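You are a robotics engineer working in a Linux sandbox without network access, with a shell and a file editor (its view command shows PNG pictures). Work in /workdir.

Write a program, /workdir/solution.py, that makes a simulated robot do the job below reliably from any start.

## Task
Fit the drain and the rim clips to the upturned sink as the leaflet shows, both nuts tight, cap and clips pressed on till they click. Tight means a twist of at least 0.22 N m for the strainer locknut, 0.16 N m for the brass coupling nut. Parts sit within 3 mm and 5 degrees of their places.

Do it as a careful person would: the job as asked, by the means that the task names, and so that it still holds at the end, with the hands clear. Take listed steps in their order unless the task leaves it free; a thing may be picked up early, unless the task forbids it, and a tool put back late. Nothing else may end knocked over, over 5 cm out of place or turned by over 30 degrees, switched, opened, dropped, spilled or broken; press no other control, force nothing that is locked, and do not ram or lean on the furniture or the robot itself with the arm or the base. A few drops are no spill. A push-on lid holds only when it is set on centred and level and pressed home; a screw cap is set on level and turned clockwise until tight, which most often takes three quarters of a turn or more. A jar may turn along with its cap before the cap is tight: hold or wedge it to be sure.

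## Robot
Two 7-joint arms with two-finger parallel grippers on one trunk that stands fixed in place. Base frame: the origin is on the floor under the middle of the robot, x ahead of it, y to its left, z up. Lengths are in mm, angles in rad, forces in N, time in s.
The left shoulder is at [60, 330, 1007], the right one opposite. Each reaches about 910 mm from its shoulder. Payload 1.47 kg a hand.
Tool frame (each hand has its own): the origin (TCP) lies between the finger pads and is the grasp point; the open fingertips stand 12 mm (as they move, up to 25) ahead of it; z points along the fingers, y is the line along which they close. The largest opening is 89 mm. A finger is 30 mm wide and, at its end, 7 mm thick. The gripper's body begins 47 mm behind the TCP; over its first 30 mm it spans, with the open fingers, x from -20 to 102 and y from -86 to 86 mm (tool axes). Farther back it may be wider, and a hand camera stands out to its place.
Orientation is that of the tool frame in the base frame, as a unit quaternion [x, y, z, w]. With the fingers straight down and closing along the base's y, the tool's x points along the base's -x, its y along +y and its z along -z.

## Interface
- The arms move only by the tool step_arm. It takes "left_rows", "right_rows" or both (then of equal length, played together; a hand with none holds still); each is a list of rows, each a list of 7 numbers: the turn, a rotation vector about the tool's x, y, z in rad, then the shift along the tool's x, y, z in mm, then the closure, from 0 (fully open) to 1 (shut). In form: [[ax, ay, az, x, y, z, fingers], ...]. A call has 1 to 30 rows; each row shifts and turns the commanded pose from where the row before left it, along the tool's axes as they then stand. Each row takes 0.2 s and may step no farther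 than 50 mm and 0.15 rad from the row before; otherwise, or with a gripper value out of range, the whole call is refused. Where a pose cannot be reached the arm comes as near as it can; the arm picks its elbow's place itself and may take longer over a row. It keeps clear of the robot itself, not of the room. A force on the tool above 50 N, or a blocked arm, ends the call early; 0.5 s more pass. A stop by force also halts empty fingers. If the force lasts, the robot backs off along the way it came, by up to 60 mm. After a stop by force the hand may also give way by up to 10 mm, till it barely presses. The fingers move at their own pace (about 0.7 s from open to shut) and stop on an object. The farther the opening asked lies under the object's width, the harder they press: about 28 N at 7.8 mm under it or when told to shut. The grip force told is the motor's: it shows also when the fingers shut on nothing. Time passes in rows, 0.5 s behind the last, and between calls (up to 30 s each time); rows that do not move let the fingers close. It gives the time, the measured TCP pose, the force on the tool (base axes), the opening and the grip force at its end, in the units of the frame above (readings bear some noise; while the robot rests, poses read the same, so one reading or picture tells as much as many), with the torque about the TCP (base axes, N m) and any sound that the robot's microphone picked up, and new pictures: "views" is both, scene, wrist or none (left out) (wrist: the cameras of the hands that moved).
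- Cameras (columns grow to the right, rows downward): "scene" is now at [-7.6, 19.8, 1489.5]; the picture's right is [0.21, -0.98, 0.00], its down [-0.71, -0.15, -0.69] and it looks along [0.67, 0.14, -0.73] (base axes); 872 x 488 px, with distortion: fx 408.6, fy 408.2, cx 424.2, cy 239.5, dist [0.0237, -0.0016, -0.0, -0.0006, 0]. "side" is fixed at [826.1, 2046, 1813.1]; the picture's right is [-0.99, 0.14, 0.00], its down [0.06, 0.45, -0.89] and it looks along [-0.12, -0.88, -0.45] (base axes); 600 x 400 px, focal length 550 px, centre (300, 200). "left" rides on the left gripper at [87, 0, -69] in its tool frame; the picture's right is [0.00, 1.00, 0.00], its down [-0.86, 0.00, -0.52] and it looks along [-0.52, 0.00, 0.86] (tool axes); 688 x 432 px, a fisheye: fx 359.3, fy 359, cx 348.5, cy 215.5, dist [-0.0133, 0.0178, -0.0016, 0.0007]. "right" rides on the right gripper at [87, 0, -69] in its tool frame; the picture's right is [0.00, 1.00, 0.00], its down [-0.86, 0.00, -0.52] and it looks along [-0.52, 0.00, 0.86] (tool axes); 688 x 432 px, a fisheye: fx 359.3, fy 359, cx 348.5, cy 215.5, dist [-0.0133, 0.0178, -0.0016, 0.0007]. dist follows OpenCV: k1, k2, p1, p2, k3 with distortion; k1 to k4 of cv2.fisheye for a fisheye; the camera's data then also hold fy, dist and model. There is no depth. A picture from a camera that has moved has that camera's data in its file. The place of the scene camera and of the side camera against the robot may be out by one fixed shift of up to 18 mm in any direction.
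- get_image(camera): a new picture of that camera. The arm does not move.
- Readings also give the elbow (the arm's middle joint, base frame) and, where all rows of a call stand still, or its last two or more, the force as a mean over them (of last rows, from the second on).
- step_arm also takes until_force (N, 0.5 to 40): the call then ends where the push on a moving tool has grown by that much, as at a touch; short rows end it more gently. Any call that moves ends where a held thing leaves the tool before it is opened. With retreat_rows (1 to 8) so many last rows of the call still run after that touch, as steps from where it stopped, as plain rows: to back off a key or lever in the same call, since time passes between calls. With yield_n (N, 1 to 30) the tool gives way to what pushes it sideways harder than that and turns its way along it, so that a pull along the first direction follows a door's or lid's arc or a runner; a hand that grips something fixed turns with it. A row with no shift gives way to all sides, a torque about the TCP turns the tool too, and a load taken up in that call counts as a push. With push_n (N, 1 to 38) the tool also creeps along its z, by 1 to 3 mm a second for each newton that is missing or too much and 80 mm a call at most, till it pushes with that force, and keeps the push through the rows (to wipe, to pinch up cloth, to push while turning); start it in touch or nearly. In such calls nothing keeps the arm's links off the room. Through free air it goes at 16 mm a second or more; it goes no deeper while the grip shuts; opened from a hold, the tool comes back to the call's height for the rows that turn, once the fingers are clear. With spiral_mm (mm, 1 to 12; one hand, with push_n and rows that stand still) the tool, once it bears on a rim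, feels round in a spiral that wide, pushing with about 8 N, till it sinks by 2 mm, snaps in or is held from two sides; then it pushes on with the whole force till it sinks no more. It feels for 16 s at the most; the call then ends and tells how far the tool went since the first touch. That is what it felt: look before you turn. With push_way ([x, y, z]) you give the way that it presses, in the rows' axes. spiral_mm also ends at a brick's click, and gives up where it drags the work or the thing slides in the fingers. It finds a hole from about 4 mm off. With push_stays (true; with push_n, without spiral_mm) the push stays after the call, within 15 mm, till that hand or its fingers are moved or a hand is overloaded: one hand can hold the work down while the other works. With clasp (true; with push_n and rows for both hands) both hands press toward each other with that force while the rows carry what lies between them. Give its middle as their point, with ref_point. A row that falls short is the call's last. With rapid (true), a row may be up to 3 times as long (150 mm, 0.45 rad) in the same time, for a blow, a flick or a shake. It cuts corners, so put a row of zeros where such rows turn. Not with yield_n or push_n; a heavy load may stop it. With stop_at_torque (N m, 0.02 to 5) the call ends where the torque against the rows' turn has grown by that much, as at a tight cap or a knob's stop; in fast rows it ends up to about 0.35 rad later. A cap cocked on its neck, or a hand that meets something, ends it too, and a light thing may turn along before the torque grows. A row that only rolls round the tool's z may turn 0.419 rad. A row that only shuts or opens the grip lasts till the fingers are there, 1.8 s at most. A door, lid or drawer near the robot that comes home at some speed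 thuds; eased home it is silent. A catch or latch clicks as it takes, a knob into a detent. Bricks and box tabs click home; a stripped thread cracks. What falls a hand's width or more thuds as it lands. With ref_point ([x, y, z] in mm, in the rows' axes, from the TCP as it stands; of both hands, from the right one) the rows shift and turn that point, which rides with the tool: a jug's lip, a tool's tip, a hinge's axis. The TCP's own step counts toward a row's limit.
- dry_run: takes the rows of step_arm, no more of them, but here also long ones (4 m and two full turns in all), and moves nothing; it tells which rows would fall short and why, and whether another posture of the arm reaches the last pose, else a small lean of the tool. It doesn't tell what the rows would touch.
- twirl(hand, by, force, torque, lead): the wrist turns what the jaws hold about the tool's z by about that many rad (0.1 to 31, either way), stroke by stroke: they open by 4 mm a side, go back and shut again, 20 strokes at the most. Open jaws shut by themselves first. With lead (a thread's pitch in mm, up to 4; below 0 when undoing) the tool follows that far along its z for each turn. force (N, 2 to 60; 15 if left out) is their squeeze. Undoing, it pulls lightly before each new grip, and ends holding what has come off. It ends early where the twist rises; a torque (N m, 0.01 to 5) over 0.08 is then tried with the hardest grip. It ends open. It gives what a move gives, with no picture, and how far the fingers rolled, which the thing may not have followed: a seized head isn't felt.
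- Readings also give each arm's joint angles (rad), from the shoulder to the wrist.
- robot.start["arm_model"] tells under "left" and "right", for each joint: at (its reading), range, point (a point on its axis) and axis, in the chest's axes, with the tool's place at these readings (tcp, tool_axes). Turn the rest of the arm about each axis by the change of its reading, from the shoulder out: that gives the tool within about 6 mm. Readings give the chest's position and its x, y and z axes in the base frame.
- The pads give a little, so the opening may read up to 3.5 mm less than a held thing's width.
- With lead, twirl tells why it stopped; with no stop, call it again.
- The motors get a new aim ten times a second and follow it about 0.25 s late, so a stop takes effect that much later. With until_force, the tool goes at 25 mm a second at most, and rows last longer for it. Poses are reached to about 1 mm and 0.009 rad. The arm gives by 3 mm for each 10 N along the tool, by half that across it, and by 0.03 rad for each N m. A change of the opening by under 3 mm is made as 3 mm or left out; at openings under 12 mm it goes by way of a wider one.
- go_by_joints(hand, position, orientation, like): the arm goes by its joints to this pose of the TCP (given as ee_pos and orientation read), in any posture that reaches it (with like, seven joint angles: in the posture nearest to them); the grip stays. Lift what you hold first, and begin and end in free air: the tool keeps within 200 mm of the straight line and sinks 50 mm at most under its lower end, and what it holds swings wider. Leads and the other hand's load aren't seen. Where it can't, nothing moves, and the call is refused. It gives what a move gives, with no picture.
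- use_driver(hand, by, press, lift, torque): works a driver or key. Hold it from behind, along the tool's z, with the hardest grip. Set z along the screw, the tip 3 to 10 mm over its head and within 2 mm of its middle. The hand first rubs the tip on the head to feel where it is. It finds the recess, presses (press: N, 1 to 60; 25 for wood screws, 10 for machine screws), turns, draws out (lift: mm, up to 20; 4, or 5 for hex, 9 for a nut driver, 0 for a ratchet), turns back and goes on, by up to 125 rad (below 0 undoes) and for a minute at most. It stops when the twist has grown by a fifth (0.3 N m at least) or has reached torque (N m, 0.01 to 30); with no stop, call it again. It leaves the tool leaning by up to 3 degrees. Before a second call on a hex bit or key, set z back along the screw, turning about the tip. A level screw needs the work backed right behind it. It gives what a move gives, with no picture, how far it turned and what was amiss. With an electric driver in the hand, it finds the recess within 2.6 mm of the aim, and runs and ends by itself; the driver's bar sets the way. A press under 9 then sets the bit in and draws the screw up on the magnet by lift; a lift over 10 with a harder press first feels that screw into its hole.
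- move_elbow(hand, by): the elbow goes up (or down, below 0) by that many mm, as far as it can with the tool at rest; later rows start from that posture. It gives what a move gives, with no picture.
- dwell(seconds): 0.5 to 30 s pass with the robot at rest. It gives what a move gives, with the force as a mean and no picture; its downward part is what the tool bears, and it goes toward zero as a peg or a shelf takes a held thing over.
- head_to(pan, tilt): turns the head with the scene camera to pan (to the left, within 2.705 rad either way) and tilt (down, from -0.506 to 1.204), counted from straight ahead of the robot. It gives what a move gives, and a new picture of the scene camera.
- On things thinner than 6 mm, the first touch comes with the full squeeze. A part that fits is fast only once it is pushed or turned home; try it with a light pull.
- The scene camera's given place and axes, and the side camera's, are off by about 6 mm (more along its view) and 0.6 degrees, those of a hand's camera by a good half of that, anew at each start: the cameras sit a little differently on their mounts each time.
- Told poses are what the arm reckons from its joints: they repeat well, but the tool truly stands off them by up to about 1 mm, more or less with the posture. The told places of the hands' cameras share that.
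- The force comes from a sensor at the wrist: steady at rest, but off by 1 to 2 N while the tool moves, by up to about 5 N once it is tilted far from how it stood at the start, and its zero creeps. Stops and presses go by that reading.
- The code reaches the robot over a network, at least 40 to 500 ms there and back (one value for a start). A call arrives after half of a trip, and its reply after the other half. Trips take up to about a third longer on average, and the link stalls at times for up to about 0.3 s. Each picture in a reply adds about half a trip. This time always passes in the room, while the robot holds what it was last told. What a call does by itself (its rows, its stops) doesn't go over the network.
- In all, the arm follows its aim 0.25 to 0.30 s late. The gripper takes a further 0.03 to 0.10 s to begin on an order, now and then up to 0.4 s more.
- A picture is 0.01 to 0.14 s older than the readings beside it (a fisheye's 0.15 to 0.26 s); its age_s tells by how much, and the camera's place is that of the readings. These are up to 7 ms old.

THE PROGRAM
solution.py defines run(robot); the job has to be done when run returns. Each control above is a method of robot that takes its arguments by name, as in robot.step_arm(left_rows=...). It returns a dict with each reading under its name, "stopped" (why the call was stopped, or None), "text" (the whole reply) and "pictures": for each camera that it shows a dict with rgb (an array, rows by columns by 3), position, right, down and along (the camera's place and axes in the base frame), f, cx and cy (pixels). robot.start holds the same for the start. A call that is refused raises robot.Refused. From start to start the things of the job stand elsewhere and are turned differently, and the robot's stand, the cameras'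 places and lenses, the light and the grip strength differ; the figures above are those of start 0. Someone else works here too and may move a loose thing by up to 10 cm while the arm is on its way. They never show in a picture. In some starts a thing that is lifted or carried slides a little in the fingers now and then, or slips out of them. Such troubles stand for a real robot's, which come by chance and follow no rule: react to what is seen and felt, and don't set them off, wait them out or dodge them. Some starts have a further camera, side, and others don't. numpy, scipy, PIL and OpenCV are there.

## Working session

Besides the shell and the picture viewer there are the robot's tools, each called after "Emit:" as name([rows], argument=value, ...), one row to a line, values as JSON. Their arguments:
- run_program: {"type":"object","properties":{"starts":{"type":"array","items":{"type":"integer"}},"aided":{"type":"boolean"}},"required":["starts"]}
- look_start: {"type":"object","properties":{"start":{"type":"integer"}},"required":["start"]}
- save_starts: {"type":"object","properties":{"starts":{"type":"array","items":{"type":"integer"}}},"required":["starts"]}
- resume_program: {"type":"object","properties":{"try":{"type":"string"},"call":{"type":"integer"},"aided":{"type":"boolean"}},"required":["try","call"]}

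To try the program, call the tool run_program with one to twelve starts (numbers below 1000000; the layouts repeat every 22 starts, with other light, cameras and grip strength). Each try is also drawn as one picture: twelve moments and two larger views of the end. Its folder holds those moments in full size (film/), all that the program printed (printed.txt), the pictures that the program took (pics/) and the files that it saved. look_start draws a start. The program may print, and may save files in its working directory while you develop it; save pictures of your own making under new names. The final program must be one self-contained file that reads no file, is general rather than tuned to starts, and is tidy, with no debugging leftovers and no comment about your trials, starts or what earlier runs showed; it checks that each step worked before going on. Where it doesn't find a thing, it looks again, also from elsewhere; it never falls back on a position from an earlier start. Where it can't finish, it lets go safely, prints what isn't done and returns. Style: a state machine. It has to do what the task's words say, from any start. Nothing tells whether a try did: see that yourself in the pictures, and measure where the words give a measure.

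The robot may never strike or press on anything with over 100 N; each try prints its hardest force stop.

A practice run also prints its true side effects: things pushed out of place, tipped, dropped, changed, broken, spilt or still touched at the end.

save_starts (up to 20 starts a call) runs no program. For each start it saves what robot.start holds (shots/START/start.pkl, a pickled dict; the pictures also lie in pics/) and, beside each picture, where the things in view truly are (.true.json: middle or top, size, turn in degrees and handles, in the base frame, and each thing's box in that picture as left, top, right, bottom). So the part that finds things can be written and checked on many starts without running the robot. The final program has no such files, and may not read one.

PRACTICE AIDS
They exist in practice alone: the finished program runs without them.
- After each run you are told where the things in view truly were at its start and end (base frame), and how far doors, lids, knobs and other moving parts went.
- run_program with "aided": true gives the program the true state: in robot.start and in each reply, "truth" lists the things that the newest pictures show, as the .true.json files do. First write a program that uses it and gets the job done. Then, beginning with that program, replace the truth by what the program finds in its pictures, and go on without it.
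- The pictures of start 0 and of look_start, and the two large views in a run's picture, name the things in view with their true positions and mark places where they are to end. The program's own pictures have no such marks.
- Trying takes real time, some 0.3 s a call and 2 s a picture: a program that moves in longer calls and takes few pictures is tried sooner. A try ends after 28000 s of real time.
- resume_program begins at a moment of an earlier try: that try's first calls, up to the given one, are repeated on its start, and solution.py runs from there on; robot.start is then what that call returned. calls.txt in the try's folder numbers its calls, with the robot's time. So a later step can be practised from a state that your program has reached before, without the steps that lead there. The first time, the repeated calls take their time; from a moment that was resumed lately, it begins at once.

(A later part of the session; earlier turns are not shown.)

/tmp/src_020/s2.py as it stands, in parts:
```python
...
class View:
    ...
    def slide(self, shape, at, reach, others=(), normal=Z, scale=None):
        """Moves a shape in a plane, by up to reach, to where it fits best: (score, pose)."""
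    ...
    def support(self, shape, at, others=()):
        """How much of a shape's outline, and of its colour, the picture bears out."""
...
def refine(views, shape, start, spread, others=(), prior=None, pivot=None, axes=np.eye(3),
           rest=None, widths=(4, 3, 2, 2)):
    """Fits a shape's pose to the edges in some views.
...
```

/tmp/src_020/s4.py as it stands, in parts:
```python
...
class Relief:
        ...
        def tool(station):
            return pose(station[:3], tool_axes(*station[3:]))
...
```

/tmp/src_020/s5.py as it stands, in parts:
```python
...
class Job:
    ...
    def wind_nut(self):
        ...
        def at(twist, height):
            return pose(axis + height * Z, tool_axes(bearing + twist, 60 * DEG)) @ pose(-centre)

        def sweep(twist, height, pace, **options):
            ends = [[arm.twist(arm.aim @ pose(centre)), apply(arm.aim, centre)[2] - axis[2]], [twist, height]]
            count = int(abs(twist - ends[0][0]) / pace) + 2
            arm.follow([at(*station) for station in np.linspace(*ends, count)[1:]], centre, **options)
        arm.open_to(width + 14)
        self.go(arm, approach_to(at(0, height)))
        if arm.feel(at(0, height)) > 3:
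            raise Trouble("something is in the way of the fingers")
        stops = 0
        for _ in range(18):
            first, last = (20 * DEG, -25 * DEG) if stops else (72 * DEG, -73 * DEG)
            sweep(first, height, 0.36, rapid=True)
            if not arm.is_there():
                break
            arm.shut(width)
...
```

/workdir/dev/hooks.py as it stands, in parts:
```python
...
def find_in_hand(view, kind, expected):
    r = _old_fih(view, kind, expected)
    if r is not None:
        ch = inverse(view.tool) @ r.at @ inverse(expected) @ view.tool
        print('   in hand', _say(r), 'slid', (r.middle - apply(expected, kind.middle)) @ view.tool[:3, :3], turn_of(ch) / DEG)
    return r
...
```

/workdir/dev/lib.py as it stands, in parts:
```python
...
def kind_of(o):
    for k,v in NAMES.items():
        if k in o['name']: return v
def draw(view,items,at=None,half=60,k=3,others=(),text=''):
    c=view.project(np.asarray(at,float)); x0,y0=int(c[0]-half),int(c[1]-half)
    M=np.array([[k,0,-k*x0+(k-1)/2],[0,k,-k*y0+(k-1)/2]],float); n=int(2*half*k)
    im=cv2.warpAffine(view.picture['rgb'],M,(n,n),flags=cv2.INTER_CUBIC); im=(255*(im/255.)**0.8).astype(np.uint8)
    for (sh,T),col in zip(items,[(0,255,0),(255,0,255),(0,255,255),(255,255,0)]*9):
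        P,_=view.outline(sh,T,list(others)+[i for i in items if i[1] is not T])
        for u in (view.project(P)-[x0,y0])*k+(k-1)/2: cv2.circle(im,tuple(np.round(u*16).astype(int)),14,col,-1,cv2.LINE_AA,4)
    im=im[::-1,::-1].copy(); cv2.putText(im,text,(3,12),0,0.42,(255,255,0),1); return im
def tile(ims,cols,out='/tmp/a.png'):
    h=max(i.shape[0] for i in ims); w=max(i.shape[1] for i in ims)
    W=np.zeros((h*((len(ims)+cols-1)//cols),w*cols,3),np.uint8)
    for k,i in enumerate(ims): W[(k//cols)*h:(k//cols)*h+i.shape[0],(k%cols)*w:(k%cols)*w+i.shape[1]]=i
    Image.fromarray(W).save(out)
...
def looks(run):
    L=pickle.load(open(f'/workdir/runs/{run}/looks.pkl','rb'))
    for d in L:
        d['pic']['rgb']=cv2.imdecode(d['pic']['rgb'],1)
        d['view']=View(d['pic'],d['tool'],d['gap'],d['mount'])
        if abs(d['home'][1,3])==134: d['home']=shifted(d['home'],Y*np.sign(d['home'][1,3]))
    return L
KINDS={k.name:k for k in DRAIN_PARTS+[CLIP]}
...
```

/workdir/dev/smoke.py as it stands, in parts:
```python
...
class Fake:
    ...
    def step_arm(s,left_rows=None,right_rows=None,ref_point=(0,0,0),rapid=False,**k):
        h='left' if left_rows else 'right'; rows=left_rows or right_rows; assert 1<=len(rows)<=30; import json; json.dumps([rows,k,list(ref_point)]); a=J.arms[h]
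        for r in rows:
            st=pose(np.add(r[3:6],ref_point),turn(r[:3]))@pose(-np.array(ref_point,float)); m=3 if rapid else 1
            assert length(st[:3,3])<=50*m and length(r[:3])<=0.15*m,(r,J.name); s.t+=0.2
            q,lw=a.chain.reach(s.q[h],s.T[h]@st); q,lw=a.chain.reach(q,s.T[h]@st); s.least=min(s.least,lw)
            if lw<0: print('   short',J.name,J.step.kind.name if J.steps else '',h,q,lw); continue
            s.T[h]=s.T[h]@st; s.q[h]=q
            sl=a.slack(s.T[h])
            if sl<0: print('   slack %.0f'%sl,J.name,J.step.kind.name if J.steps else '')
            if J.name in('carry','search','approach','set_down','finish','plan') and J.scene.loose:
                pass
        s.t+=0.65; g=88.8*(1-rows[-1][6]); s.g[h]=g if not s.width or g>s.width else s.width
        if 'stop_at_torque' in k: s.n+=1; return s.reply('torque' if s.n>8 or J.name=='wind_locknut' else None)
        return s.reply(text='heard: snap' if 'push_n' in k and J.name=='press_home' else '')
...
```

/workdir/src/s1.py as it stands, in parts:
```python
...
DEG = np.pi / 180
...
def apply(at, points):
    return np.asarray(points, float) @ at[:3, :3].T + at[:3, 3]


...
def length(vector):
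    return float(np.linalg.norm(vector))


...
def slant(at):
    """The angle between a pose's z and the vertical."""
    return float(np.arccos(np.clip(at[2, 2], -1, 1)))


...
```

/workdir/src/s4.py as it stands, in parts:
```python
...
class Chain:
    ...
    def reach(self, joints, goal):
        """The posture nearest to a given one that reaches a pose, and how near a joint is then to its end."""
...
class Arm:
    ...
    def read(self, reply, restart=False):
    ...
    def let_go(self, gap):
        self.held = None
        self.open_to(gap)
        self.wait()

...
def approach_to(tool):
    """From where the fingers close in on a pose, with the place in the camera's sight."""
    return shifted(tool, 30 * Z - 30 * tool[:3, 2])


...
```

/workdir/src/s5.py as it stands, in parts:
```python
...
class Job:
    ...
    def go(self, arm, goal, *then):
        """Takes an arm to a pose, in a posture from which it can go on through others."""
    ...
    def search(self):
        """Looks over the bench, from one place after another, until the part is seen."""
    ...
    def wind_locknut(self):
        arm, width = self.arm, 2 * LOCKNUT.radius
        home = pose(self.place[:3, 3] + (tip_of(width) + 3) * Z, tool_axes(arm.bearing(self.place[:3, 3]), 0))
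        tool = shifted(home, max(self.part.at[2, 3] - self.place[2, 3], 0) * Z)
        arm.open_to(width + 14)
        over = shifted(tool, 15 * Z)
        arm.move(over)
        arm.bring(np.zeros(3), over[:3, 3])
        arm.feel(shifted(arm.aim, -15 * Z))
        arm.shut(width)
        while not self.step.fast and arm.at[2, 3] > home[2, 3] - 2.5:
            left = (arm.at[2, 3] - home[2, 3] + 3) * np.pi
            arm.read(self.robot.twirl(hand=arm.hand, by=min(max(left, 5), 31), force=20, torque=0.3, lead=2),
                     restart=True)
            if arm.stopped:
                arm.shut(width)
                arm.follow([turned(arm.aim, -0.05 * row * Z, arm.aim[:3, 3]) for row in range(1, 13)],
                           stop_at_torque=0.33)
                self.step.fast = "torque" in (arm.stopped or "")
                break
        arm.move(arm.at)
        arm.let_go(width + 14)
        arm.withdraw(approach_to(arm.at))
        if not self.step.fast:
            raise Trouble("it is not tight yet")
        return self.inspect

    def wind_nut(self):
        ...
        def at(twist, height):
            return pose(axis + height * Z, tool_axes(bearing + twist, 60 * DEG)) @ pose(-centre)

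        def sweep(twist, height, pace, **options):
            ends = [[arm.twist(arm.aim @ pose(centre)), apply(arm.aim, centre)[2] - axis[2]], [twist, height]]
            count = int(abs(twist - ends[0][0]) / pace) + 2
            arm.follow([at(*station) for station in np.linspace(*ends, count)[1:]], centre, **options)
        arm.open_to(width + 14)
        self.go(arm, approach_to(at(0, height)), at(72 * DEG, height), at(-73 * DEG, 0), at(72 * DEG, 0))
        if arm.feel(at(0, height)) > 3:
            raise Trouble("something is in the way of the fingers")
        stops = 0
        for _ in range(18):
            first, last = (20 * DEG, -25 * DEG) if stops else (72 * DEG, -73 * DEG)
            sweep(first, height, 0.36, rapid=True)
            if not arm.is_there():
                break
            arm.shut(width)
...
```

```bash
cd /workdir; python3 - <<'E'
p='src/s5.py'; s=open(p).read()
s=s.replace("        self.go(arm, approach_to(at(0, height)), at(72 * DEG, height), at(-73 * DEG, 0), at(72 * DEG, 0))\n","        self.go(arm, approach_to(at(0, height)))\n")
s=s.replace('''            arm.let_go(width + 14)
            if stops == 2:
''','''            arm.let_go(width + 14)
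            arm.aim = arm.at
            if stops == 2:
''')
open(p,'w').write(s)
p='dev/smoke.py'; s=open(p).read()
s=s.replace("            q,lw=a.chain.reach(s.q[h],s.T[h]@st);","            if any(ref_point): s.T[h]=s.T[h]@st; continue\n            q,lw=a.chain.reach(s.q[h],s.T[h]@st);")
open(p,'w').write(s)
E
(python3 dev/smoke.py "range(0,22,2)" > /tmp/sm0.txt 2>&1 &) ; python3 dev/smoke.py "range(1,22,2)" > /tmp/sm1.txt 2>&1; sleep 30; cat /tmp/sm0.txt /tmp/sm1.txt | grep -v fitted | cut -c1-220 | head -50
```

```text
   short wind_nut coupling nut left [-0.22  1.7   2.3   0.6  -4.35 -1.5   1.92] -inf
   short wind_nut coupling nut left [-0.22  1.71  2.31  0.6  -4.36 -1.51  1.92] -inf
   short wind_nut coupling nut left [-0.22  1.71  2.32  0.6  -4.37 -1.51  1.92] -inf
   short wind_nut coupling nut left [-0.22  1.71  2.32  0.6  -4.37 -1.51  1.92] -inf
   short wind_nut coupling nut left [-0.22  1.71  2.32  0.6  -4.37 -1.51  1.92] -inf
   short wind_nut coupling nut left [-0.22  1.71  2.32  0.6  -4.37 -1.51  1.92] -inf
   short wind_nut coupling nut left [-0.22  1.71  2.32  0.6  -4.37 -1.51  1.92] -inf
   short wind_nut coupling nut left [-0.22  1.71  2.32  0.6  -4.37 -1.51  1.92] -inf
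   short wind_nut coupling nut left [-0.64  0.93  1.08  1.57 -3.42 -0.17  2.5 ] -0.36394876726193903
0 sim 666 calls 346 cpu 47 least -inf approach:tail press_home:cap
   short wind_nut coupling nut left [-0.23  1.7   2.3   0.6  -4.35 -1.5   1.92] -inf
   short wind_nut coupling nut left [-0.23  1.7   2.3   0.6  -4.35 -1.5   1.92] -inf
   short wind_nut coupling nut left [-0.23  1.71  2.31  0.6  -4.36 -1.51  1.92] -inf
   short wind_nut coupling nut left [-0.22  1.71  2.32  0.6  -4.37 -1.51  1.92] -inf
   short wind_nut coupling nut left [-0.22  1.71  2.32  0.6  -4.37 -1.51  1.92] -inf
   short wind_nut coupling nut left [-0.22  1.71  2.32  0.6  -4.37 -1.51  1.92] -inf
   short wind_nut coupling nut left [-0.22  1.71  2.32  0.6  -4.37 -1.51  1.92] -inf
   short wind_nut coupling nut left [-0.22  1.71  2.32  0.6  -4.37 -1.51  1.92] -inf
   short wind_nut coupling nut left [-0.64  0.93  1.08  1.57 -3.42 -0.17  2.49] -0.36084339152025446
2 sim 682 calls 357 cpu 50 least -inf approach:tail inspect:coup approach:cap
   short wind_nut coupling nut left [-0.23  1.7   2.3   0.6  -4.35 -1.5   1.92] -inf
   short wind_nut coupling nut left [-0.23  1.7   2.3   0.6  -4.35 -1.5   1.92] -inf
   short wind_nut coupling nut left [-0.23  1.71  2.31  0.6  -4.36 -1.5   1.92] -inf
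   short wind_nut coupling nut left [-0.22  1.71  2.32  0.6  -4.37 -1.51  1.92] -inf
   short wind_nut coupling nut left [-0.22  1.71  2.32  0.6  -4.37 -1.51  1.92] -inf
   short wind_nut coupling nut left [-0.22  1.71  2.32  0.6  -4.37 -1.51  1.92] -inf
   short wind_nut coupling nut left [-0.22  1.71  2.32  0.6  -4.37 -1.51  1.92] -inf
   short wind_nut coupling nut left [-0.22  1.71  2.32  0.6  -4.37 -1.51  1.92] -inf
   short wind_nut coupling nut left [-0.64  0.93  1.09  1.57 -3.42 -0.17  2.5 ] -0.3646484141003543
4 sim 674 calls 341 cpu 47 least -inf approach:tail approach:cap approach:rim  search:rim 
   short wind_nut coupling nut left [-0.23  1.7   2.29  0.6  -4.34 -1.5   1.92] -inf
   short wind_nut coupling nut left [-0.23  1.7   2.3   0.6  -4.35 -1.5   1.92] -inf
   short wind_nut coupling nut left [-0.23  1.71  2.31  0.6  -4.36 -1.5   1.92] -inf
   short wind_nut coupling nut left [-0.23  1.71  2.31  0.6  -4.36 -1.5   1.92] -inf
   short wind_nut coupling nut left [-0.23  1.71  2.31  0.6  -4.36 -1.5   1.92] -inf
   short wind_nut coupling nut left [-0.23  1.71  2.31  0.6  -4.36 -1.5   1.92] -inf
   short wind_nut coupling nut left [-0.23  1.71  2.31  0.6  -4.36 -1.5   1.92] -inf
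   short wind_nut coupling nut left [-0.23  1.71  2.31  0.6  -4.36 -1.5   1.92] -inf
   short wind_nut coupling nut left [-0.64  0.93  1.08  1.57 -3.42 -0.17  2.5 ] -0.36449305555700695
6 sim 668 calls 345 cpu 48 least -inf approach:tail
   short wind_nut coupling nut left [-0.17  1.68  2.22  0.61 -4.28 -1.46  1.91] -inf
   short wind_nut coupling nut left [-0.17  1.69  2.25  0.61 -4.31 -1.47  1.92] -inf
   short wind_nut coupling nut left [-0.16  1.7   2.28  0.61 -4.33 -1.48  1.92] -inf
   short wind_nut coupling nut left [-0.16  1.7   2.3   0.62 -4.35 -1.48  1.92] -inf
   short wind_nut coupling nut left [-0.16  1.7   2.3   0.62 -4.36 -1.48  1.92] -inf
   short wind_nut coupling nut left [-0.16  1.7   2.3   0.62 -4.36 -1.48  1.92] -inf
   short wind_nut coupling nut left [-0.16  1.7   2.3   0.62 -4.36 -1.48  1.92] -inf
   short wind_nut coupling nut left [-0.16  1.7   2.3   0.62 -4.36 -1.48  1.92] -inf
   short wind_nut coupling nut left [-0.51  0.97  1.01  1.46 -3.2  -0.21  2.27] -0.14207238076040074
8 sim 647 calls 336 cpu 45 least -inf approach:tail approach:rim  approach:rim 
```

```bash
cd /workdir; sed -i "s/if any(ref_point): s.T\[h\]/if J.name=='wind_nut': s.T[h]/" dev/smoke.py; cat /tmp/sm0.txt /tmp/sm1.txt | grep -v "fitted\|short wind_nut" | cut -c1-200 | head -50
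```

```text
0 sim 666 calls 346 cpu 47 least -inf approach:tail press_home:cap
2 sim 682 calls 357 cpu 50 least -inf approach:tail inspect:coup approach:cap
4 sim 674 calls 341 cpu 47 least -inf approach:tail approach:cap approach:rim  search:rim 
6 sim 668 calls 345 cpu 48 least -inf approach:tail
8 sim 647 calls 336 cpu 45 least -inf approach:tail approach:rim  approach:rim 
10 sim 671 calls 347 cpu 44 least -inf approach:tail search:rim 
12 sim 685 calls 353 cpu 48 least -inf approach:tail
14 sim 677 calls 350 cpu 48 least -inf approach:tail approach:cap approach:rim  search:rim 
16 sim 702 calls 358 cpu 48 least -inf press_home:tail search:rim 
18 sim 675 calls 347 cpu 47 least -inf approach:tail press_home:cap
20 sim 696 calls 361 cpu 49 least -inf approach:tail inspect:coup approach:cap approach:rim  approach:rim 
1 sim 702 calls 366 cpu 50 least -inf approach:tail approach:cap search:rim 
3 sim 666 calls 345 cpu 47 least -inf approach:tail finish
5 sim 671 calls 352 cpu 48 least -inf approach:tail
7 sim 647 calls 335 cpu 46 least -inf approach:tail approach:rim 
9 sim 666 calls 348 cpu 47 least -inf approach:tail approach:rim  approach:rim 
11 sim 652 calls 337 cpu 44 least -inf approach:coup finish
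13 sim 680 calls 355 cpu 48 least -inf approach:tail finish
15 sim 639 calls 334 cpu 45 least -inf approach:tail approach:rim 
17 sim 666 calls 344 cpu 46 least -inf approach:tail
19 sim 667 calls 354 cpu 48 least -inf approach:tail search:rim 
21 sim 672 calls 350 cpu 49 least -inf approach:tail approach:cap approach:rim  search:rim 
```

```bash
cd /workdir; for s in 47 49; do awk '/coupling nut fitted/{f=1} f' runs/020_start$s/printed.txt | cut -c1-190 | head -24; echo; done
```

```text
coupling nut fitted
677 begin
677 search
   unwind left [ 509.7  510.4 1088.4] [-0.4 -0.4 -0.   2.3  0.   0.7  0. ]
   look 32 r [ 615.4 -190.  1024.9] 0/31/0 q [ 0.3 -0.3  0.6  0.5]
   survey rim cl [736.  474.7] 0.75; cap [ 768.5 -112.8] 0.82; rim cl [ 756.2 -174.7] 0.74; rim cl [ 762.5 -288. ] 0.70
693 plan
693 approach right 25/60/0 w 44.6 c 0.0 
   look 33 r [ 737.  -129.3  823. ] 25/60/0 q [-0.7 -0.6 -0.8  0.9]
   study cap [ 767.7 -114.1  760.5] sl 0 sc 0.81 err [-1.3 -0.1  0.5] tilt 0
703 grasp
   feel left 0.0 [ 758.5 -118.5  777.4] f [-0.2 -0.4  0.6]  
   shut 44.6 44.4
711 lift
   feel left 0.0 [ 759.8 -119.6  796.6] f [ 0.2 -0.1 -0.1] part [ 768.9 -115.5   19.4]
712 carry
   look 34 r [ 646.4   43.  1013.5] 30/60/0 q [-0.6 -0.8 -0.3  0.9]
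   in hand cap [655.7  48.2 996. ] sl 0 sc 0.76 err [-0.3  0.2 -1. ] tilt 0 slid [-0.4  0.1  0.9] [0.  0.2 0. ]
   sight True [708.4  81.  752. ] 0.0 [[709.0, 81.0, 824.0]]
718 align
   feel left 0.0 [ 700.8   75.1 1002.5] f [-0.2 -0.3 -0.2] part [710.1  80.3 224.6]
   look 35 r [ 700.5   75.2 1002.5] 30/60/0 q [-0.3 -0.8 -0.2  0.9]
   in hand cap [713.2  82.4 979.8] sl 23 sc 0.82 err [ 3.2  2.4 -6.2] tilt 0 slid [-2.6 -0.1  6. ] [-0.  23.1 -0. ]
   sight True [708.7  81.2 752. ] 0.0 [[709.0, 81.0, 824.0]]

coupling nut fitted
637 begin
637 search
   look 32 r [ 614.7  -90.1 1026.8] 0/30/0 q [-0.  -0.4  0.7  0.7]
   survey rim cl [630.7 589.1] 0.81; rim cl [746.1 505.5] 0.75; cap [589.  -35.2] 0.60; rim cl [ 625.9 -239.8] 0.82; rim cl [752.7 -93.5] 0.81
645 plan
645 approach right 34/60/0 w 44.6 c 0.0 
   not there [-2.1  1.4  2.1] [-0.5  0.6  0.9  2.2 -3.1  0.5  2.5]
   not there [ 1.  -3.3 -0.7] [-1.4  0.1  1.8  1.9 -2.5 -0.3  2.3]
   unwind right [ 560.3  -58.8 1087.3] [-1.4  0.1  1.8  1.9 -2.5 -0.3  2.3]
   look 33 r [560.3 -54.8 822.6] 34/60/0 q [ 1.1 -2.9  0.5  2.2]
   study cap [588.7 -35.5 760.6] sl 0 sc 0.85 err [-1.3 -0.5  0.6] tilt 0
667 grasp
   feel left 0.0 [580.8 -41.4 777.2] f [ 0.2  0.5 -0.7]  
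   shut 44.6 44.1
675 lift
   feel left 0.0 [581.6 -40.8 797.3] f [ 0.2  0.3 -1.2] part [589.7 -35.   20. ]
676 carry
   look 34 r [ 651.   133.  1013.8] 40/60/0 q [ 0.6 -1.6  0.1  1.3]
   in hand cap [658.7 139.6 996.5] sl 0 sc 0.80 err [-0.3 -0.4 -0.5] tilt 0 slid [-0.3 -0.1  0.5] [-0.   0.2 -0. ]
   sight True [708.3 179.4 752. ] -0.1 [[708.0, 179.0, 824.0]]
681 align
   feel left 0.0 [ 700.5  173.5 1003.3] f [-0.1  0.6 -1.1] part [708.2 180.1 225.5]
   look 35 r [ 700.6  173.2 1002.8] 40/60/0 q [ 0.7 -1.4  0.2  0.9]
```

```bash
cd /workdir; cat > /tmp/t.py <<'E'
exec(open('/workdir/dev/lib.py').read())
ims=[]
for run in ('020_start47','020_start49'):
    L=looks(run)
    for n in (34,35,36):
        d=L[n]; v=d['view']; k=KINDS[d['kind']]; exp=v.tool@d['held']; r=find_in_hand(v,k,exp)
        print(run,n,v.support(k.shape,exp),v.support(k.shape,r.at),slant(r.at)/DEG)
        ims.append(draw(v,[(k.shape,exp),(k.shape,r.at)],apply(exp,k.middle),half=105,k=2,text=f'{run} {n}'))
tile(ims,3)
E
python3 /tmp/t.py
```

```text
020_start47 34 (0.761225467156243, 0.8681941032409668) (0.8432428258026867, 0.8721175789833069) 0.1972088073903771
020_start47 35 (0.806598997443055, 0.8916285037994385) (0.877947822079676, 0.9102821350097656) 23.280918870825065
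020_start47 36 (0.8035747909335174, 0.7203700542449951) (0.8235398657492039, 0.7247312068939209) 0.24371230650375117
020_start49 34 (0.832120209711621, 0.939133882522583) (0.8239991180122508, 0.9448274970054626) 0.28812365759866604
020_start49 35 (0.78849713036996, 0.9227271676063538) (0.8669809469936985, 0.9466342926025391) 20.936795051754878
020_start49 36 (0.7882294018644006, 0.9788830280303955) (0.8186766409711811, 0.9788830280303955) 0.16520015909953584
```

View /tmp/a.png

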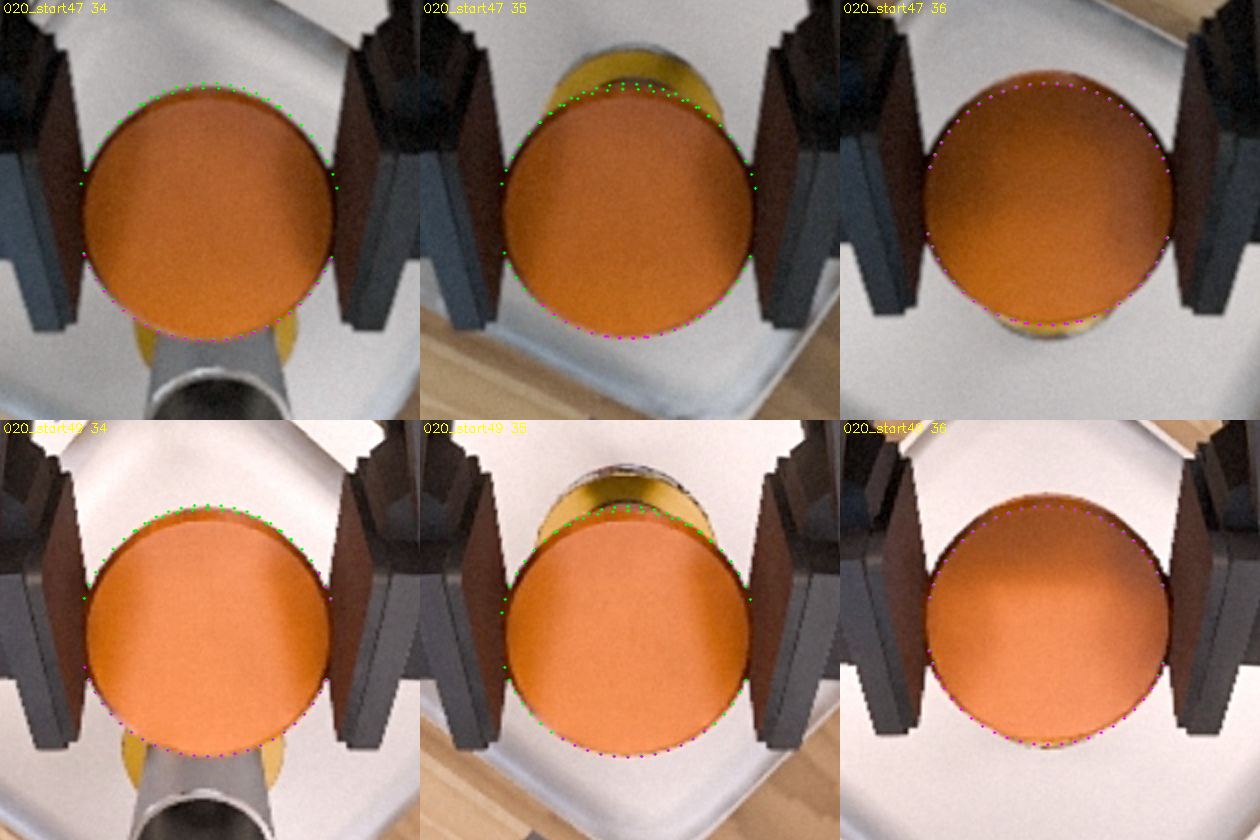

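```bash
cd /workdir; python3 - <<'E'
import glob,re,numpy as np
for f in sorted(glob.glob('runs/01[3-9]*/printed.txt')+glob.glob('runs/020*/printed.txt')):
    for l in open(f):
        m=re.search(r'in hand (.*?) \[.*sl (\d+) sc ([\d.]+) (?:err \[(.*?)\] tilt (\S+))? ?slid \[(.*?)\] \[(.*?)\]',l)
        if not m: continue
        sl=np.array(m[6].split(),float); rot=np.array(m[7].split(),float); err=np.array(m[4].split(),float) if m[4] else np.zeros(3)
        t=float(m[5]) if m[5] not in(None,'None') else -1
        if np.linalg.norm(sl)>3 or abs(rot).max()>3 or np.linalg.norm(err)>3 or t>4: print(f[5:-12],m[1],'sl',m[2],'sc',m[3],'err',err,'true tilt',m[5],'slid',sl,rot)
E
```

```text
013_start0 locknut sl 6 sc 0.64 err [-1.9 -0.2 -0.6] true tilt 7 slid [-3.5  0.1  1.2] [ 1.9  5.7 -0.1]
013_start0 coupling nut sl 4 sc 0.84 err [-0.2 -0.1 -0.9] true tilt 0 slid [-0.5 -0.1 -0. ] [0.1 4.7 0.2]
013_start0 coupling nut sl 0 sc 0.85 err [-0.3 -0.2 -1.2] true tilt 5 slid [0.  0.  0.1] [0. 0. 0.]
013_start0 cap sl 3 sc 0.83 err [ 0.9  1.1 -4. ] true tilt 0 slid [-2.5  0.   4.3] [-0. -3. -0.]
013_start0 cap sl 0 sc 0.81 err [ 1.4  0.7 -4.2] true tilt 3 slid [-0.2 -0.1 -0. ] [ 0.  -0.1  0. ]
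013_start0 rim clip sl 6 sc 0.79 err [0.4 0.3 0. ] true tilt 6 slid [-0.1  0.3  0. ] [-0.  -0.1  0.1]
013_start0 rim clip sl 1 sc 0.78 err [ 0.6  1.2 -4.2] true tilt 0 slid [-3.   0.3  3.1] [ 0.  -0.8 -0.3]
013_start0 rim clip sl 0 sc 0.73 err [-0.6  1.7 -4.1] true tilt 1 slid [ 0.2 -0.  -0. ] [-0.1 -0.1  0. ]
013_start0 rim clip sl 10 sc 0.74 err [ 0.3  0.  -0. ] true tilt 9 slid [-0.3  0.2 -0.3] [ 0.1 -0.4  0.3]
013_start0 rim clip sl 9 sc 0.70 err [ 0.6 -0.7 -0.3] true tilt 9 slid [-0.5 -0.5  0.5] [ 0.1 -0.1  0. ]
013_start0 rim clip sl 9 sc 0.77 err [-0.3 -0.9 -0.1] true tilt 10 slid [-0.5  0.2 -0.3] [-0.  -0.2  0.2]
013_start0 rim clip sl 9 sc 0.73 err [ 0.3 -0.8 -0.1] true tilt 10 slid [-0.3 -0.5 -0. ] [ 0.  -0.3 -0. ]
013_start0 rim clip sl 9 sc 0.75 err [ 0.2 -0.7 -0.9] true tilt 9 slid [ 0.2  0.1 -0.2] [-0.2 -0.4  0.1]
013_start0 rim clip sl 10 sc 0.70 err [ 0.1 -0.9 -0.1] true tilt 10 slid [ 0.1 -0.  -0.2] [ 0.  -0.5 -0. ]
013_start1 coupling nut sl 3 sc 0.82 err [-1.2  1.6  0.6] true tilt 0 slid [-0.  -0.1  0.3] [0.3 3.3 0.5]
013_start1 rim clip sl 1 sc 0.77 err [-0.7  2.5 -4. ] true tilt 0 slid [-2.9 -0.2  2.5] [-0.1 -1.5  0.3]
013_start1 rim clip sl 0 sc 0.74 err [ 0.1  2.5 -4.3] true tilt 1 slid [-0.3  0.1  0.3] [-0.  0.  0.]
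013_start1 rim clip sl 12 sc 0.75 err [ 0.4 -0.5 -1.7] true tilt 12 slid [-0.3 -0.4  0.3] [-0.1 -0.2 -0. ]
013_start1 rim clip sl 12 sc 0.69 err [ 0.8 -0.2 -1.6] true tilt 12 slid [ 0.1 -0.1  0.3] [ 0.  -0.3  0.1]
013_start18 coupling nut sl 4 sc 0.81 err [ 0.4  0.7 -0.7] true tilt 0 slid [-0.5 -0.1  0.6] [0.2 3.8 0.3]
013_start18 cap sl 3 sc 0.82 err [ 1.2  0.8 -4. ] true tilt 0 slid [-2.9 -0.1  3.5] [ 0.1 -2.8  0.2]
013_start18 cap sl 0 sc 0.82 err [ 1.3  1.  -3.9] true tilt 3 slid [-0.2  0.  -0.1] [ 0.  -0.1  0. ]
013_start18 rim clip sl 6 sc 0.74 err [-0.7 -0.1  0.4] true tilt 6 slid [-0.1 -0.4 -0.2] [-0.1  0.2  0. ]
013_start18 rim clip sl 1 sc 0.62 err [ 0.1 -1.5  4.1] true tilt 3 slid [ 1.4 -0.1  1. ] [ 0.  -0.5  0.1]
013_start18 rim clip sl 1 sc 0.63 err [-0.  -0.9  3.2] true tilt 3 slid [-0.4 -0.1  0.4] [-0.  -0.4 -0.1]
013_start18 rim clip sl 9 sc 0.77 err [ 0.3  0.5 -1.6] true tilt 9 slid [-0.5  0.  -0.2] [-0.  -0.2 -0. ]
013_start18 rim clip sl 9 sc 0.74 err [ 0.2  0.6 -1.8] true tilt 9 slid [-0.2 -0.1  0.3] [ 0.  -0.4  0. ]
013_start18 rim clip sl 9 sc 0.77 err [ 0.8  0.1 -1.8] true tilt 9 slid [-0.4 -0.4  0.1] [ 0.1 -0.6  0.1]
013_start18 rim clip sl 12 sc 0.77 err [ 1.  -0.1 -3.9] true tilt 12 slid [-1.5  0.3  1.4] [-0.7 -2.5  0.2]
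013_start18 rim clip sl 12 sc 0.73 err [ 1.3 -1.3 -4.5] true tilt 12 slid [ 0.1 -0.1 -0. ] [-0.1 -0.1  0.1]
013_start18 rim clip sl 12 sc 0.76 err [ 0.7  0.6 -0.8] true tilt 12 slid [-0.7 -0.1 -0.3] [ 0.  -0.6 -0. ]
013_start18 rim clip sl 12 sc 0.72 err [ 1.   0.5 -2.1] true tilt 12 slid [-0.4 -0.2  0.4] [ 0.  -0.6  0.1]
013_start18 rim clip sl 12 sc 0.73 err [ 1.   0.1 -1.7] true tilt 11 slid [-0.4 -0.1  0.3] [-0.1 -0.3  0.2]
013_start18 rim clip sl 9 sc 0.73 err [ 1.5 -1.4 -5.3] true tilt 9 slid [-2.2  0.3  2.1] [-0.5 -2.1  0.1]
013_start18 rim clip sl 9 sc 0.73 err [ 1.4 -0.9 -5.4] true tilt 9 slid [-0.   0.1  0. ] [-0.1  0.   0. ]
013_start18 rim clip sl 9 sc 0.75 err [ 1.1 -1.3 -4.4] true tilt 9 slid [ 0.2 -0.  -0.4] [-0.2 -0.4  0. ]
013_start18 rim clip sl 9 sc 0.75 err [ 0.7 -0.1 -3.6] true tilt 9 slid [ 1.   0.  -1.5] [-1.3  0.2 -0.2]
013_start5 coupling nut sl 3 sc 0.87 err [-0.5 -0.4 -0.5] true tilt 0 slid [ 0.  -0.1  0.7] [0.2 3.1 0.4]
013_start7 coupling nut sl 4 sc 0.82 err [-0.   0.3 -1. ] true tilt 0 slid [-0.6 -0.   0.9] [0.1 3.9 0.2]
013_start7 cap sl 21 sc 0.77 err [ 0.7  0.6 -0.5] true tilt 0 slid [1.  0.1 2.3] [ 0.2 20.8  0.2]
013_start7 cap sl 1 sc 0.73 err [ 0.6  0.6 -1.2] true tilt 21 slid [-0.1  0.   0.1] [0. 0. 0.]
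013_start7 cap sl 0 sc 0.73 err [ 0.5  0.7 -0.9] true tilt 19 slid [ 0.  -0.  -0.2] [ 0. -0.  0.]
013_start7 cap sl 0 sc 0.72 err [ 1.2  0.4 -0.2] true tilt 19 slid [ 0.1 -0.   0. ] [0.  0.1 0. ]
013_start7 cap sl 0 sc 0.75 err [ 0.6  0.6 -0.6] true tilt 16 slid [ 0.1 -0.  -0.3] [ 0. -0.  0.]
013_start7 cap sl 0 sc 0.68 err [ 0.6  0.  -0.1] true tilt 16 slid [0.1 0.  0.1] [-0.   0.1 -0. ]
013_start7 rim clip sl 3 sc 0.81 err [ 0.   0.5 -3.6] true tilt 3 slid [-2.1  0.2  2.4] [-0.4 -1.6  0. ]
013_start7 rim clip sl 6 sc 0.83 err [-0.1  1.2 -3.5] true tilt 6 slid [-0.1  0.  -0. ] [-0.1  0.1  0.1]
013_start7 rim clip sl 2 sc 0.85 err [-0.2  1.1 -4.7] true tilt 0 slid [-3.5 -0.1  3.2] [-0.7 -1.3 -0.2]
013_start7 rim clip sl 0 sc 0.75 err [-0.7  1.4 -4.6] true tilt 1 slid [-0.  -0.1 -0. ] [-0.1  0.2  0. ]
013_start7 rim clip sl 8 sc 0.71 err [-0.9  0.7  0.6] true tilt 8 slid [ 0.2 -0.4  0.4] [-0.  -0.1 -0.1]
013_start7 rim clip sl 9 sc 0.70 err [-0.5  1.4  0.2] true tilt 9 slid [-0.3 -0.1  0.1] [ 0.  -0.1 -0.1]
013_start7 rim clip sl 1 sc 0.71 err [-0.5 -1.3 -4.2] true tilt 0 slid [-3.9  0.5  4. ] [ 0.4 -1.   0.3]
013_start7 rim clip sl 0 sc 0.75 err [-0.8 -1.5 -4.4] true tilt 1 slid [0.1 0.  0. ] [-0.  -0.1  0. ]
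020_start44 coupling nut sl 3 sc 0.85 err [ 0.6 -0.8 -0.5] true tilt 0 slid [ 0.  -0.1  0.3] [0.  3.6 0. ]
020_start44 rim clip sl 6 sc 0.78 err [ 1.4 -1.7  0.1] true tilt 6 slid [-0.   0.6 -0.6] [-0.  -0.3 -0. ]
020_start44 rim clip sl 6 sc 0.80 err [ 0.9 -1.2  0.2] true tilt 6 slid [-0.  -0.4 -0. ] [-0.  -0.1 -0.2]
020_start44 rim clip sl 9 sc 0.78 err [ 0.5 -0.3 -0.6] true tilt 9 slid [-0.5 -0.3 -0.3] [ 0.  -0.3  0.1]
020_start44 rim clip sl 9 sc 0.76 err [ 1.   0.2 -0.9] true tilt 9 slid [-0.1 -0.1  0.1] [ 0.  -0.2  0.2]
020_start46 coupling nut sl 3 sc 0.86 err [0.1 0.9 0.5] true tilt 0 slid [-0.  -0.   0.2] [0.2 3.1 0.3]
020_start46 coupling nut sl 3 sc 0.87 err [-0.1  0.4  0.5] true tilt 0 slid [ 0.4 -0.1 -0. ] [0.1 3.4 0.2]
020_start47 cap sl 23 sc 0.82 err [ 3.2  2.4 -6.2] true tilt 0 slid [-2.6 -0.1  6. ] [-0.  23.1 -0. ]
020_start47 cap sl 0 sc 0.68 err [ 0.9  1.3 -6.9] true tilt 23 slid [0.1 0.  0.1] [-0.  0. -0.]
020_start48 coupling nut sl 3 sc 0.86 err [-1.   0.5 -0.9] true tilt 0 slid [-0.7 -0.1  1.1] [0.3 3.4 0.5]
020_start48 rim clip sl 6 sc 0.73 err [-0.7  0.8 -0.7] true tilt 6 slid [-0.3  0.4 -0.1] [-0.  -0.2 -0.1]
020_start48 rim clip sl 9 sc 0.83 err [-0.2 -0.5 -1.1] true tilt 9 slid [-0.1 -0.4 -0.1] [ 0.1 -0.3  0. ]
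020_start48 rim clip sl 12 sc 0.82 err [ 0.8 -0.1 -0.1] true tilt 12 slid [ 0.1  0.  -0.1] [-0.  -0.2 -0. ]
020_start49 cap sl 21 sc 0.83 err [ 2.3  2.5 -6.5] true tilt 0 slid [-3.2 -0.   6.5] [-0.1 20.8 -0.1]
020_start49 cap sl 0 sc 0.81 err [ 0.6  1.2 -6.7] true tilt 21 slid [ 0.5  0.  -0.3] [-0. -0. -0.]
020_start50 coupling nut sl 3 sc 0.91 err [-0.3 -0.2 -0.3] true tilt 0 slid [-0.2 -0.1  0.3] [0.1 3.6 0.1]
020_start50 cap sl 2 sc 0.90 err [ 1.7  1.  -5.4] true tilt 0 slid [-3.4  0.2  4.3] [0.1 2.2 0.1]
020_start50 cap sl 0 sc 0.90 err [ 1.7  0.8 -5.8] true tilt 3 slid [ 0. -0. -0.] [ 0. -0.  0.]
020_start50 rim clip sl 6 sc 0.78 err [ 0.6 -0.2  1.1] true tilt 7 slid [-0.5  0.1 -0.9] [ 0.  -0.1  0. ]
020_start50 rim clip sl 6 sc 0.77 err [-0.4 -0.2  1. ] true tilt 7 slid [ 0.2 -0.3 -0.2] [ 0.1 -0.  -0. ]
020_start50 rim clip sl 9 sc 0.82 err [-0.1  0.7 -0.2] true tilt 9 slid [-0.3 -0.1 -0.7] [-0.  -0.1 -0. ]
020_start50 rim clip sl 9 sc 0.78 err [-0.   1.3 -0.3] true tilt 9 slid [ 0.2 -0.1 -0.3] [-0.1 -0.1  0.1]
020_start52 coupling nut sl 4 sc 0.88 err [-0.5 -0.  -0.8] true tilt 0 slid [-0.5  0.  -0. ] [0.3 4.  0.5]
020_start52 cap sl 4 sc 0.85 err [ 0.1  0.2 -1.3] true tilt 0 slid [-0.9 -0.3  1.9] [-0.5 -4.1 -1. ]
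020_start53 coupling nut sl 4 sc 0.86 err [ 0.7 -0.8 -0.9] true tilt 0 slid [-1.  0.  1.] [0.  3.8 0. ]
020_start53 rim clip sl 6 sc 0.80 err [ 0.5 -0.1 -0.4] true tilt 6 slid [-0.2 -0.  -0.3] [ 0.  -0.4  0. ]
020_start53 rim clip sl 6 sc 0.79 err [ 0.5 -0.1 -1.1] true tilt 6 slid [ 0.1  0.  -0.1] [ 0.1 -0.2  0. ]
020_start55 rim clip sl 6 sc 0.77 err [ 0.2  0.1 -2.2] true tilt 5 slid [-0.3 -0.3 -0.7] [ 0.2 -0.5  0.1]
020_start55 rim clip sl 6 sc 0.75 err [-0.1 -0.1 -1.3] true tilt 5 slid [ 0.1 -0.1 -0.3] [ 0.1 -0.4  0.2]
020_start56 coupling nut sl 4 sc 0.89 err [ 0.4  0.1 -1.2] true tilt 0 slid [-0.8 -0.1  0.2] [0.3 3.8 0.5]
020_start56 coupling nut sl 4 sc 0.88 err [-0.4  0.5 -0.7] true tilt 0 slid [-0.7 -0.1  0.2] [0.2 3.9 0.3]
020_start56 coupling nut sl 4 sc 0.86 err [-0.3  0.1 -0.7] true tilt 0 slid [-0.8 -0.   0.1] [0.2 3.9 0.3]
020_start56 coupling nut sl 4 sc 0.86 err [-0.  -0.1 -1.4] true tilt 0 slid [-0.6 -0.   0.3] [0.3 4.  0.4]
020_start56 coupling nut sl 4 sc 0.86 err [ 0.5  0.5 -1.1] true tilt 0 slid [-0.8 -0.   0.2] [0.3 3.9 0.4]
020_start59 rim clip sl 4 sc 0.77 err [-0.  -1.8  3.9] true tilt 5 slid [ 1.3  0.1 -1.1] [-0.2 -3.4  0.5]
020_start59 rim clip sl 3 sc 0.79 err [-0.3 -2.3  3.4] true tilt 3 slid [-0.3  0.   0.2] [ 0.  -0.2 -0. ]
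020_start59 rim clip sl 9 sc 0.81 err [ 0.6 -0.1 -0.5] true tilt 9 slid [-0.5 -0.2 -0.6] [-0.1 -0.2  0. ]
020_start59 rim clip sl 9 sc 0.72 err [ 1.2  0.4 -0.6] true tilt 9 slid [ 0.  -0.  -0.2] [-0.  -0.2  0.1]
```

```bash
cd /workdir; cat > /tmp/t.py <<'E'
exec(open('/workdir/dev/lib.py').read())
import collections
R=collections.defaultdict(list); keep=[]
for f in sorted(glob.glob('runs/013*/looks.pkl')+glob.glob('runs/020*/looks.pkl')):
    run=f.split('/')[1]; L=looks(run); prev=None
    for d in L:
        if d['held'] is None: prev=None; continue
        if prev is None: first=d['held']
        prev=d; k=KINDS[d['kind']]; v=d['view']; exp=v.tool@first
        t=[o for o in d['truth'] or [] if kind_of(o) is k]
        if not t: continue
        o=min(t,key=lambda o:length(o['centre']-apply(exp,k.middle)))
        keep.append((run,d['n'],k.name,{**d['pic'],'rgb':cv2.imencode('.jpg',d['pic']['rgb'],[1,97])[1]},d['tool'],d['gap'],d['mount'],exp,o))
        axes,pads=v.tool[:3,:3],v.tool[:3,3]+10*v.tool[:3,2]
        at=refine([v],k.shape,v.slide(k.shape,exp,2.5,scale=1)[1],[8,1.5,8,.5,.5,.5],prior=exp,pivot=pads,axes=axes)
        R[k.name].append([*(apply(exp,k.middle)-o['centre']),*(apply(at,k.middle)-o['centre']),o['tilt']-slant(exp)/DEG])
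pickle.dump(keep,open('/tmp/inhand.pkl','wb'))
for k,a in R.items():
    a=np.array(a); print(k,len(a),'\n med',np.median(a,0),'\n p5 ',np.percentile(a,5,axis=0),'\n p95',np.percentile(a,95,axis=0),'\n min',a.min(0),'\n max',a.max(0))
E
python3 /tmp/t.py
```

```text
rubber gasket 40 
 med [ 0.04  0.08  0.06 -0.17  0.01 -0.21 -0.23] 
 p5  [-0.85 -0.51 -0.38 -0.63 -0.79 -0.9  -0.52] 
 p95 [0.83 1.1  0.49 0.56 1.02 1.08 0.89] 
 min [-0.88 -0.78 -0.7  -0.85 -0.89 -1.96 -0.62] 
 max [1.05 1.82 0.78 0.7  2.48 1.18 1.  ]
fibre ring 40 
 med [-0.23  0.23 -0.33  0.18  0.02  0.6  -0.14] 
 p5  [-1.04 -0.65 -0.79 -0.62 -0.88 -0.32 -0.47] 
 p95 [0.63 0.94 0.1  0.83 0.96 1.79 0.84] 
 min [-1.47 -1.01 -1.18 -0.63 -1.14 -0.54 -0.51] 
 max [1.05 1.93 0.21 1.4  2.08 1.94 0.89]
locknut 40 
 med [ 0.17  0.21  0.27  0.23  0.41  0.1  -0.14] 
 p5  [-0.63 -0.78 -0.19 -0.77 -0.47 -0.77 -0.37] 
 p95 [1.41 1.24 0.97 1.06 1.27 1.33 0.92] 
 min [-1.06 -1.06 -0.31 -1.19 -1.04 -1.09 -5.02] 
 max [1.66 1.87 1.69 3.01 3.   1.58 6.89]
flanged washer 34 
 med [-0.3   0.11 -0.08 -0.78  0.26 -0.4  -0.16] 
 p5  [-1.13 -0.48 -0.6  -1.27 -0.44 -1.6  -0.42] 
 p95 [0.96 1.15 0.5  0.14 1.22 0.56 0.1 ] 
 min [-1.4  -0.68 -0.95 -1.53 -0.56 -1.67 -0.49] 
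 max [1.33 1.54 0.76 0.23 1.74 0.86 0.89]
tailpiece 34 
 med [-0.46 -0.02 -0.09 -0.37  0.02 -0.22 -0.15] 
 p5  [-1.12 -1.02 -0.58 -1.06 -0.77 -0.75 -0.38] 
 p95 [ 0.37  1.1   0.72  0.44  0.98  0.68 -0.04] 
 min [-1.35 -1.32 -0.62 -1.16 -1.29 -1.09 -0.64] 
 max [0.67 1.43 1.01 0.53 1.61 1.28 0.39]
coupling nut 64 
 med [-0.29 -0.02 -0.03 -0.45 -0.21  0.34 -0.14] 
 p5  [-1.25 -1.01 -0.7  -1.08 -0.92 -0.17 -0.49] 
 p95 [0.53 0.74 0.58 0.15 0.58 1.4  0.41] 
 min [-1.5  -1.34 -0.77 -1.53 -1.26 -0.49 -0.84] 
 max [0.66 1.46 0.74 0.42 1.4  1.53 0.88]
cap 46 
 med [-0.82 -0.18  0.09 -0.6  -0.04 -0.39 -0.19] 
 p5  [-1.41 -0.94 -0.68 -1.16 -0.69 -1.26 -2.05] 
 p95 [-0.04  0.6   0.56  0.15  0.69  0.33  0.46] 
 min [-1.57 -1.27 -0.78 -1.24 -0.8  -2.08 -4.78] 
 max [0.23 0.76 0.75 0.3  0.87 0.54 0.62]
rim clip 90 
 med [ 0.13  0.02 -0.3  -0.04  0.13  0.7  -0.11] 
 p5  [-0.84 -1.52 -1.55 -0.77 -1.6  -0.96 -0.7 ] 
 p95 [0.7  1.42 1.2  0.89 1.7  3.66 0.95] 
 min [-1.34 -3.04 -2.32 -1.3  -2.19 -1.64 -1.41] 
 max [0.98 2.07 3.66 1.2  2.2  6.43 2.82]
```

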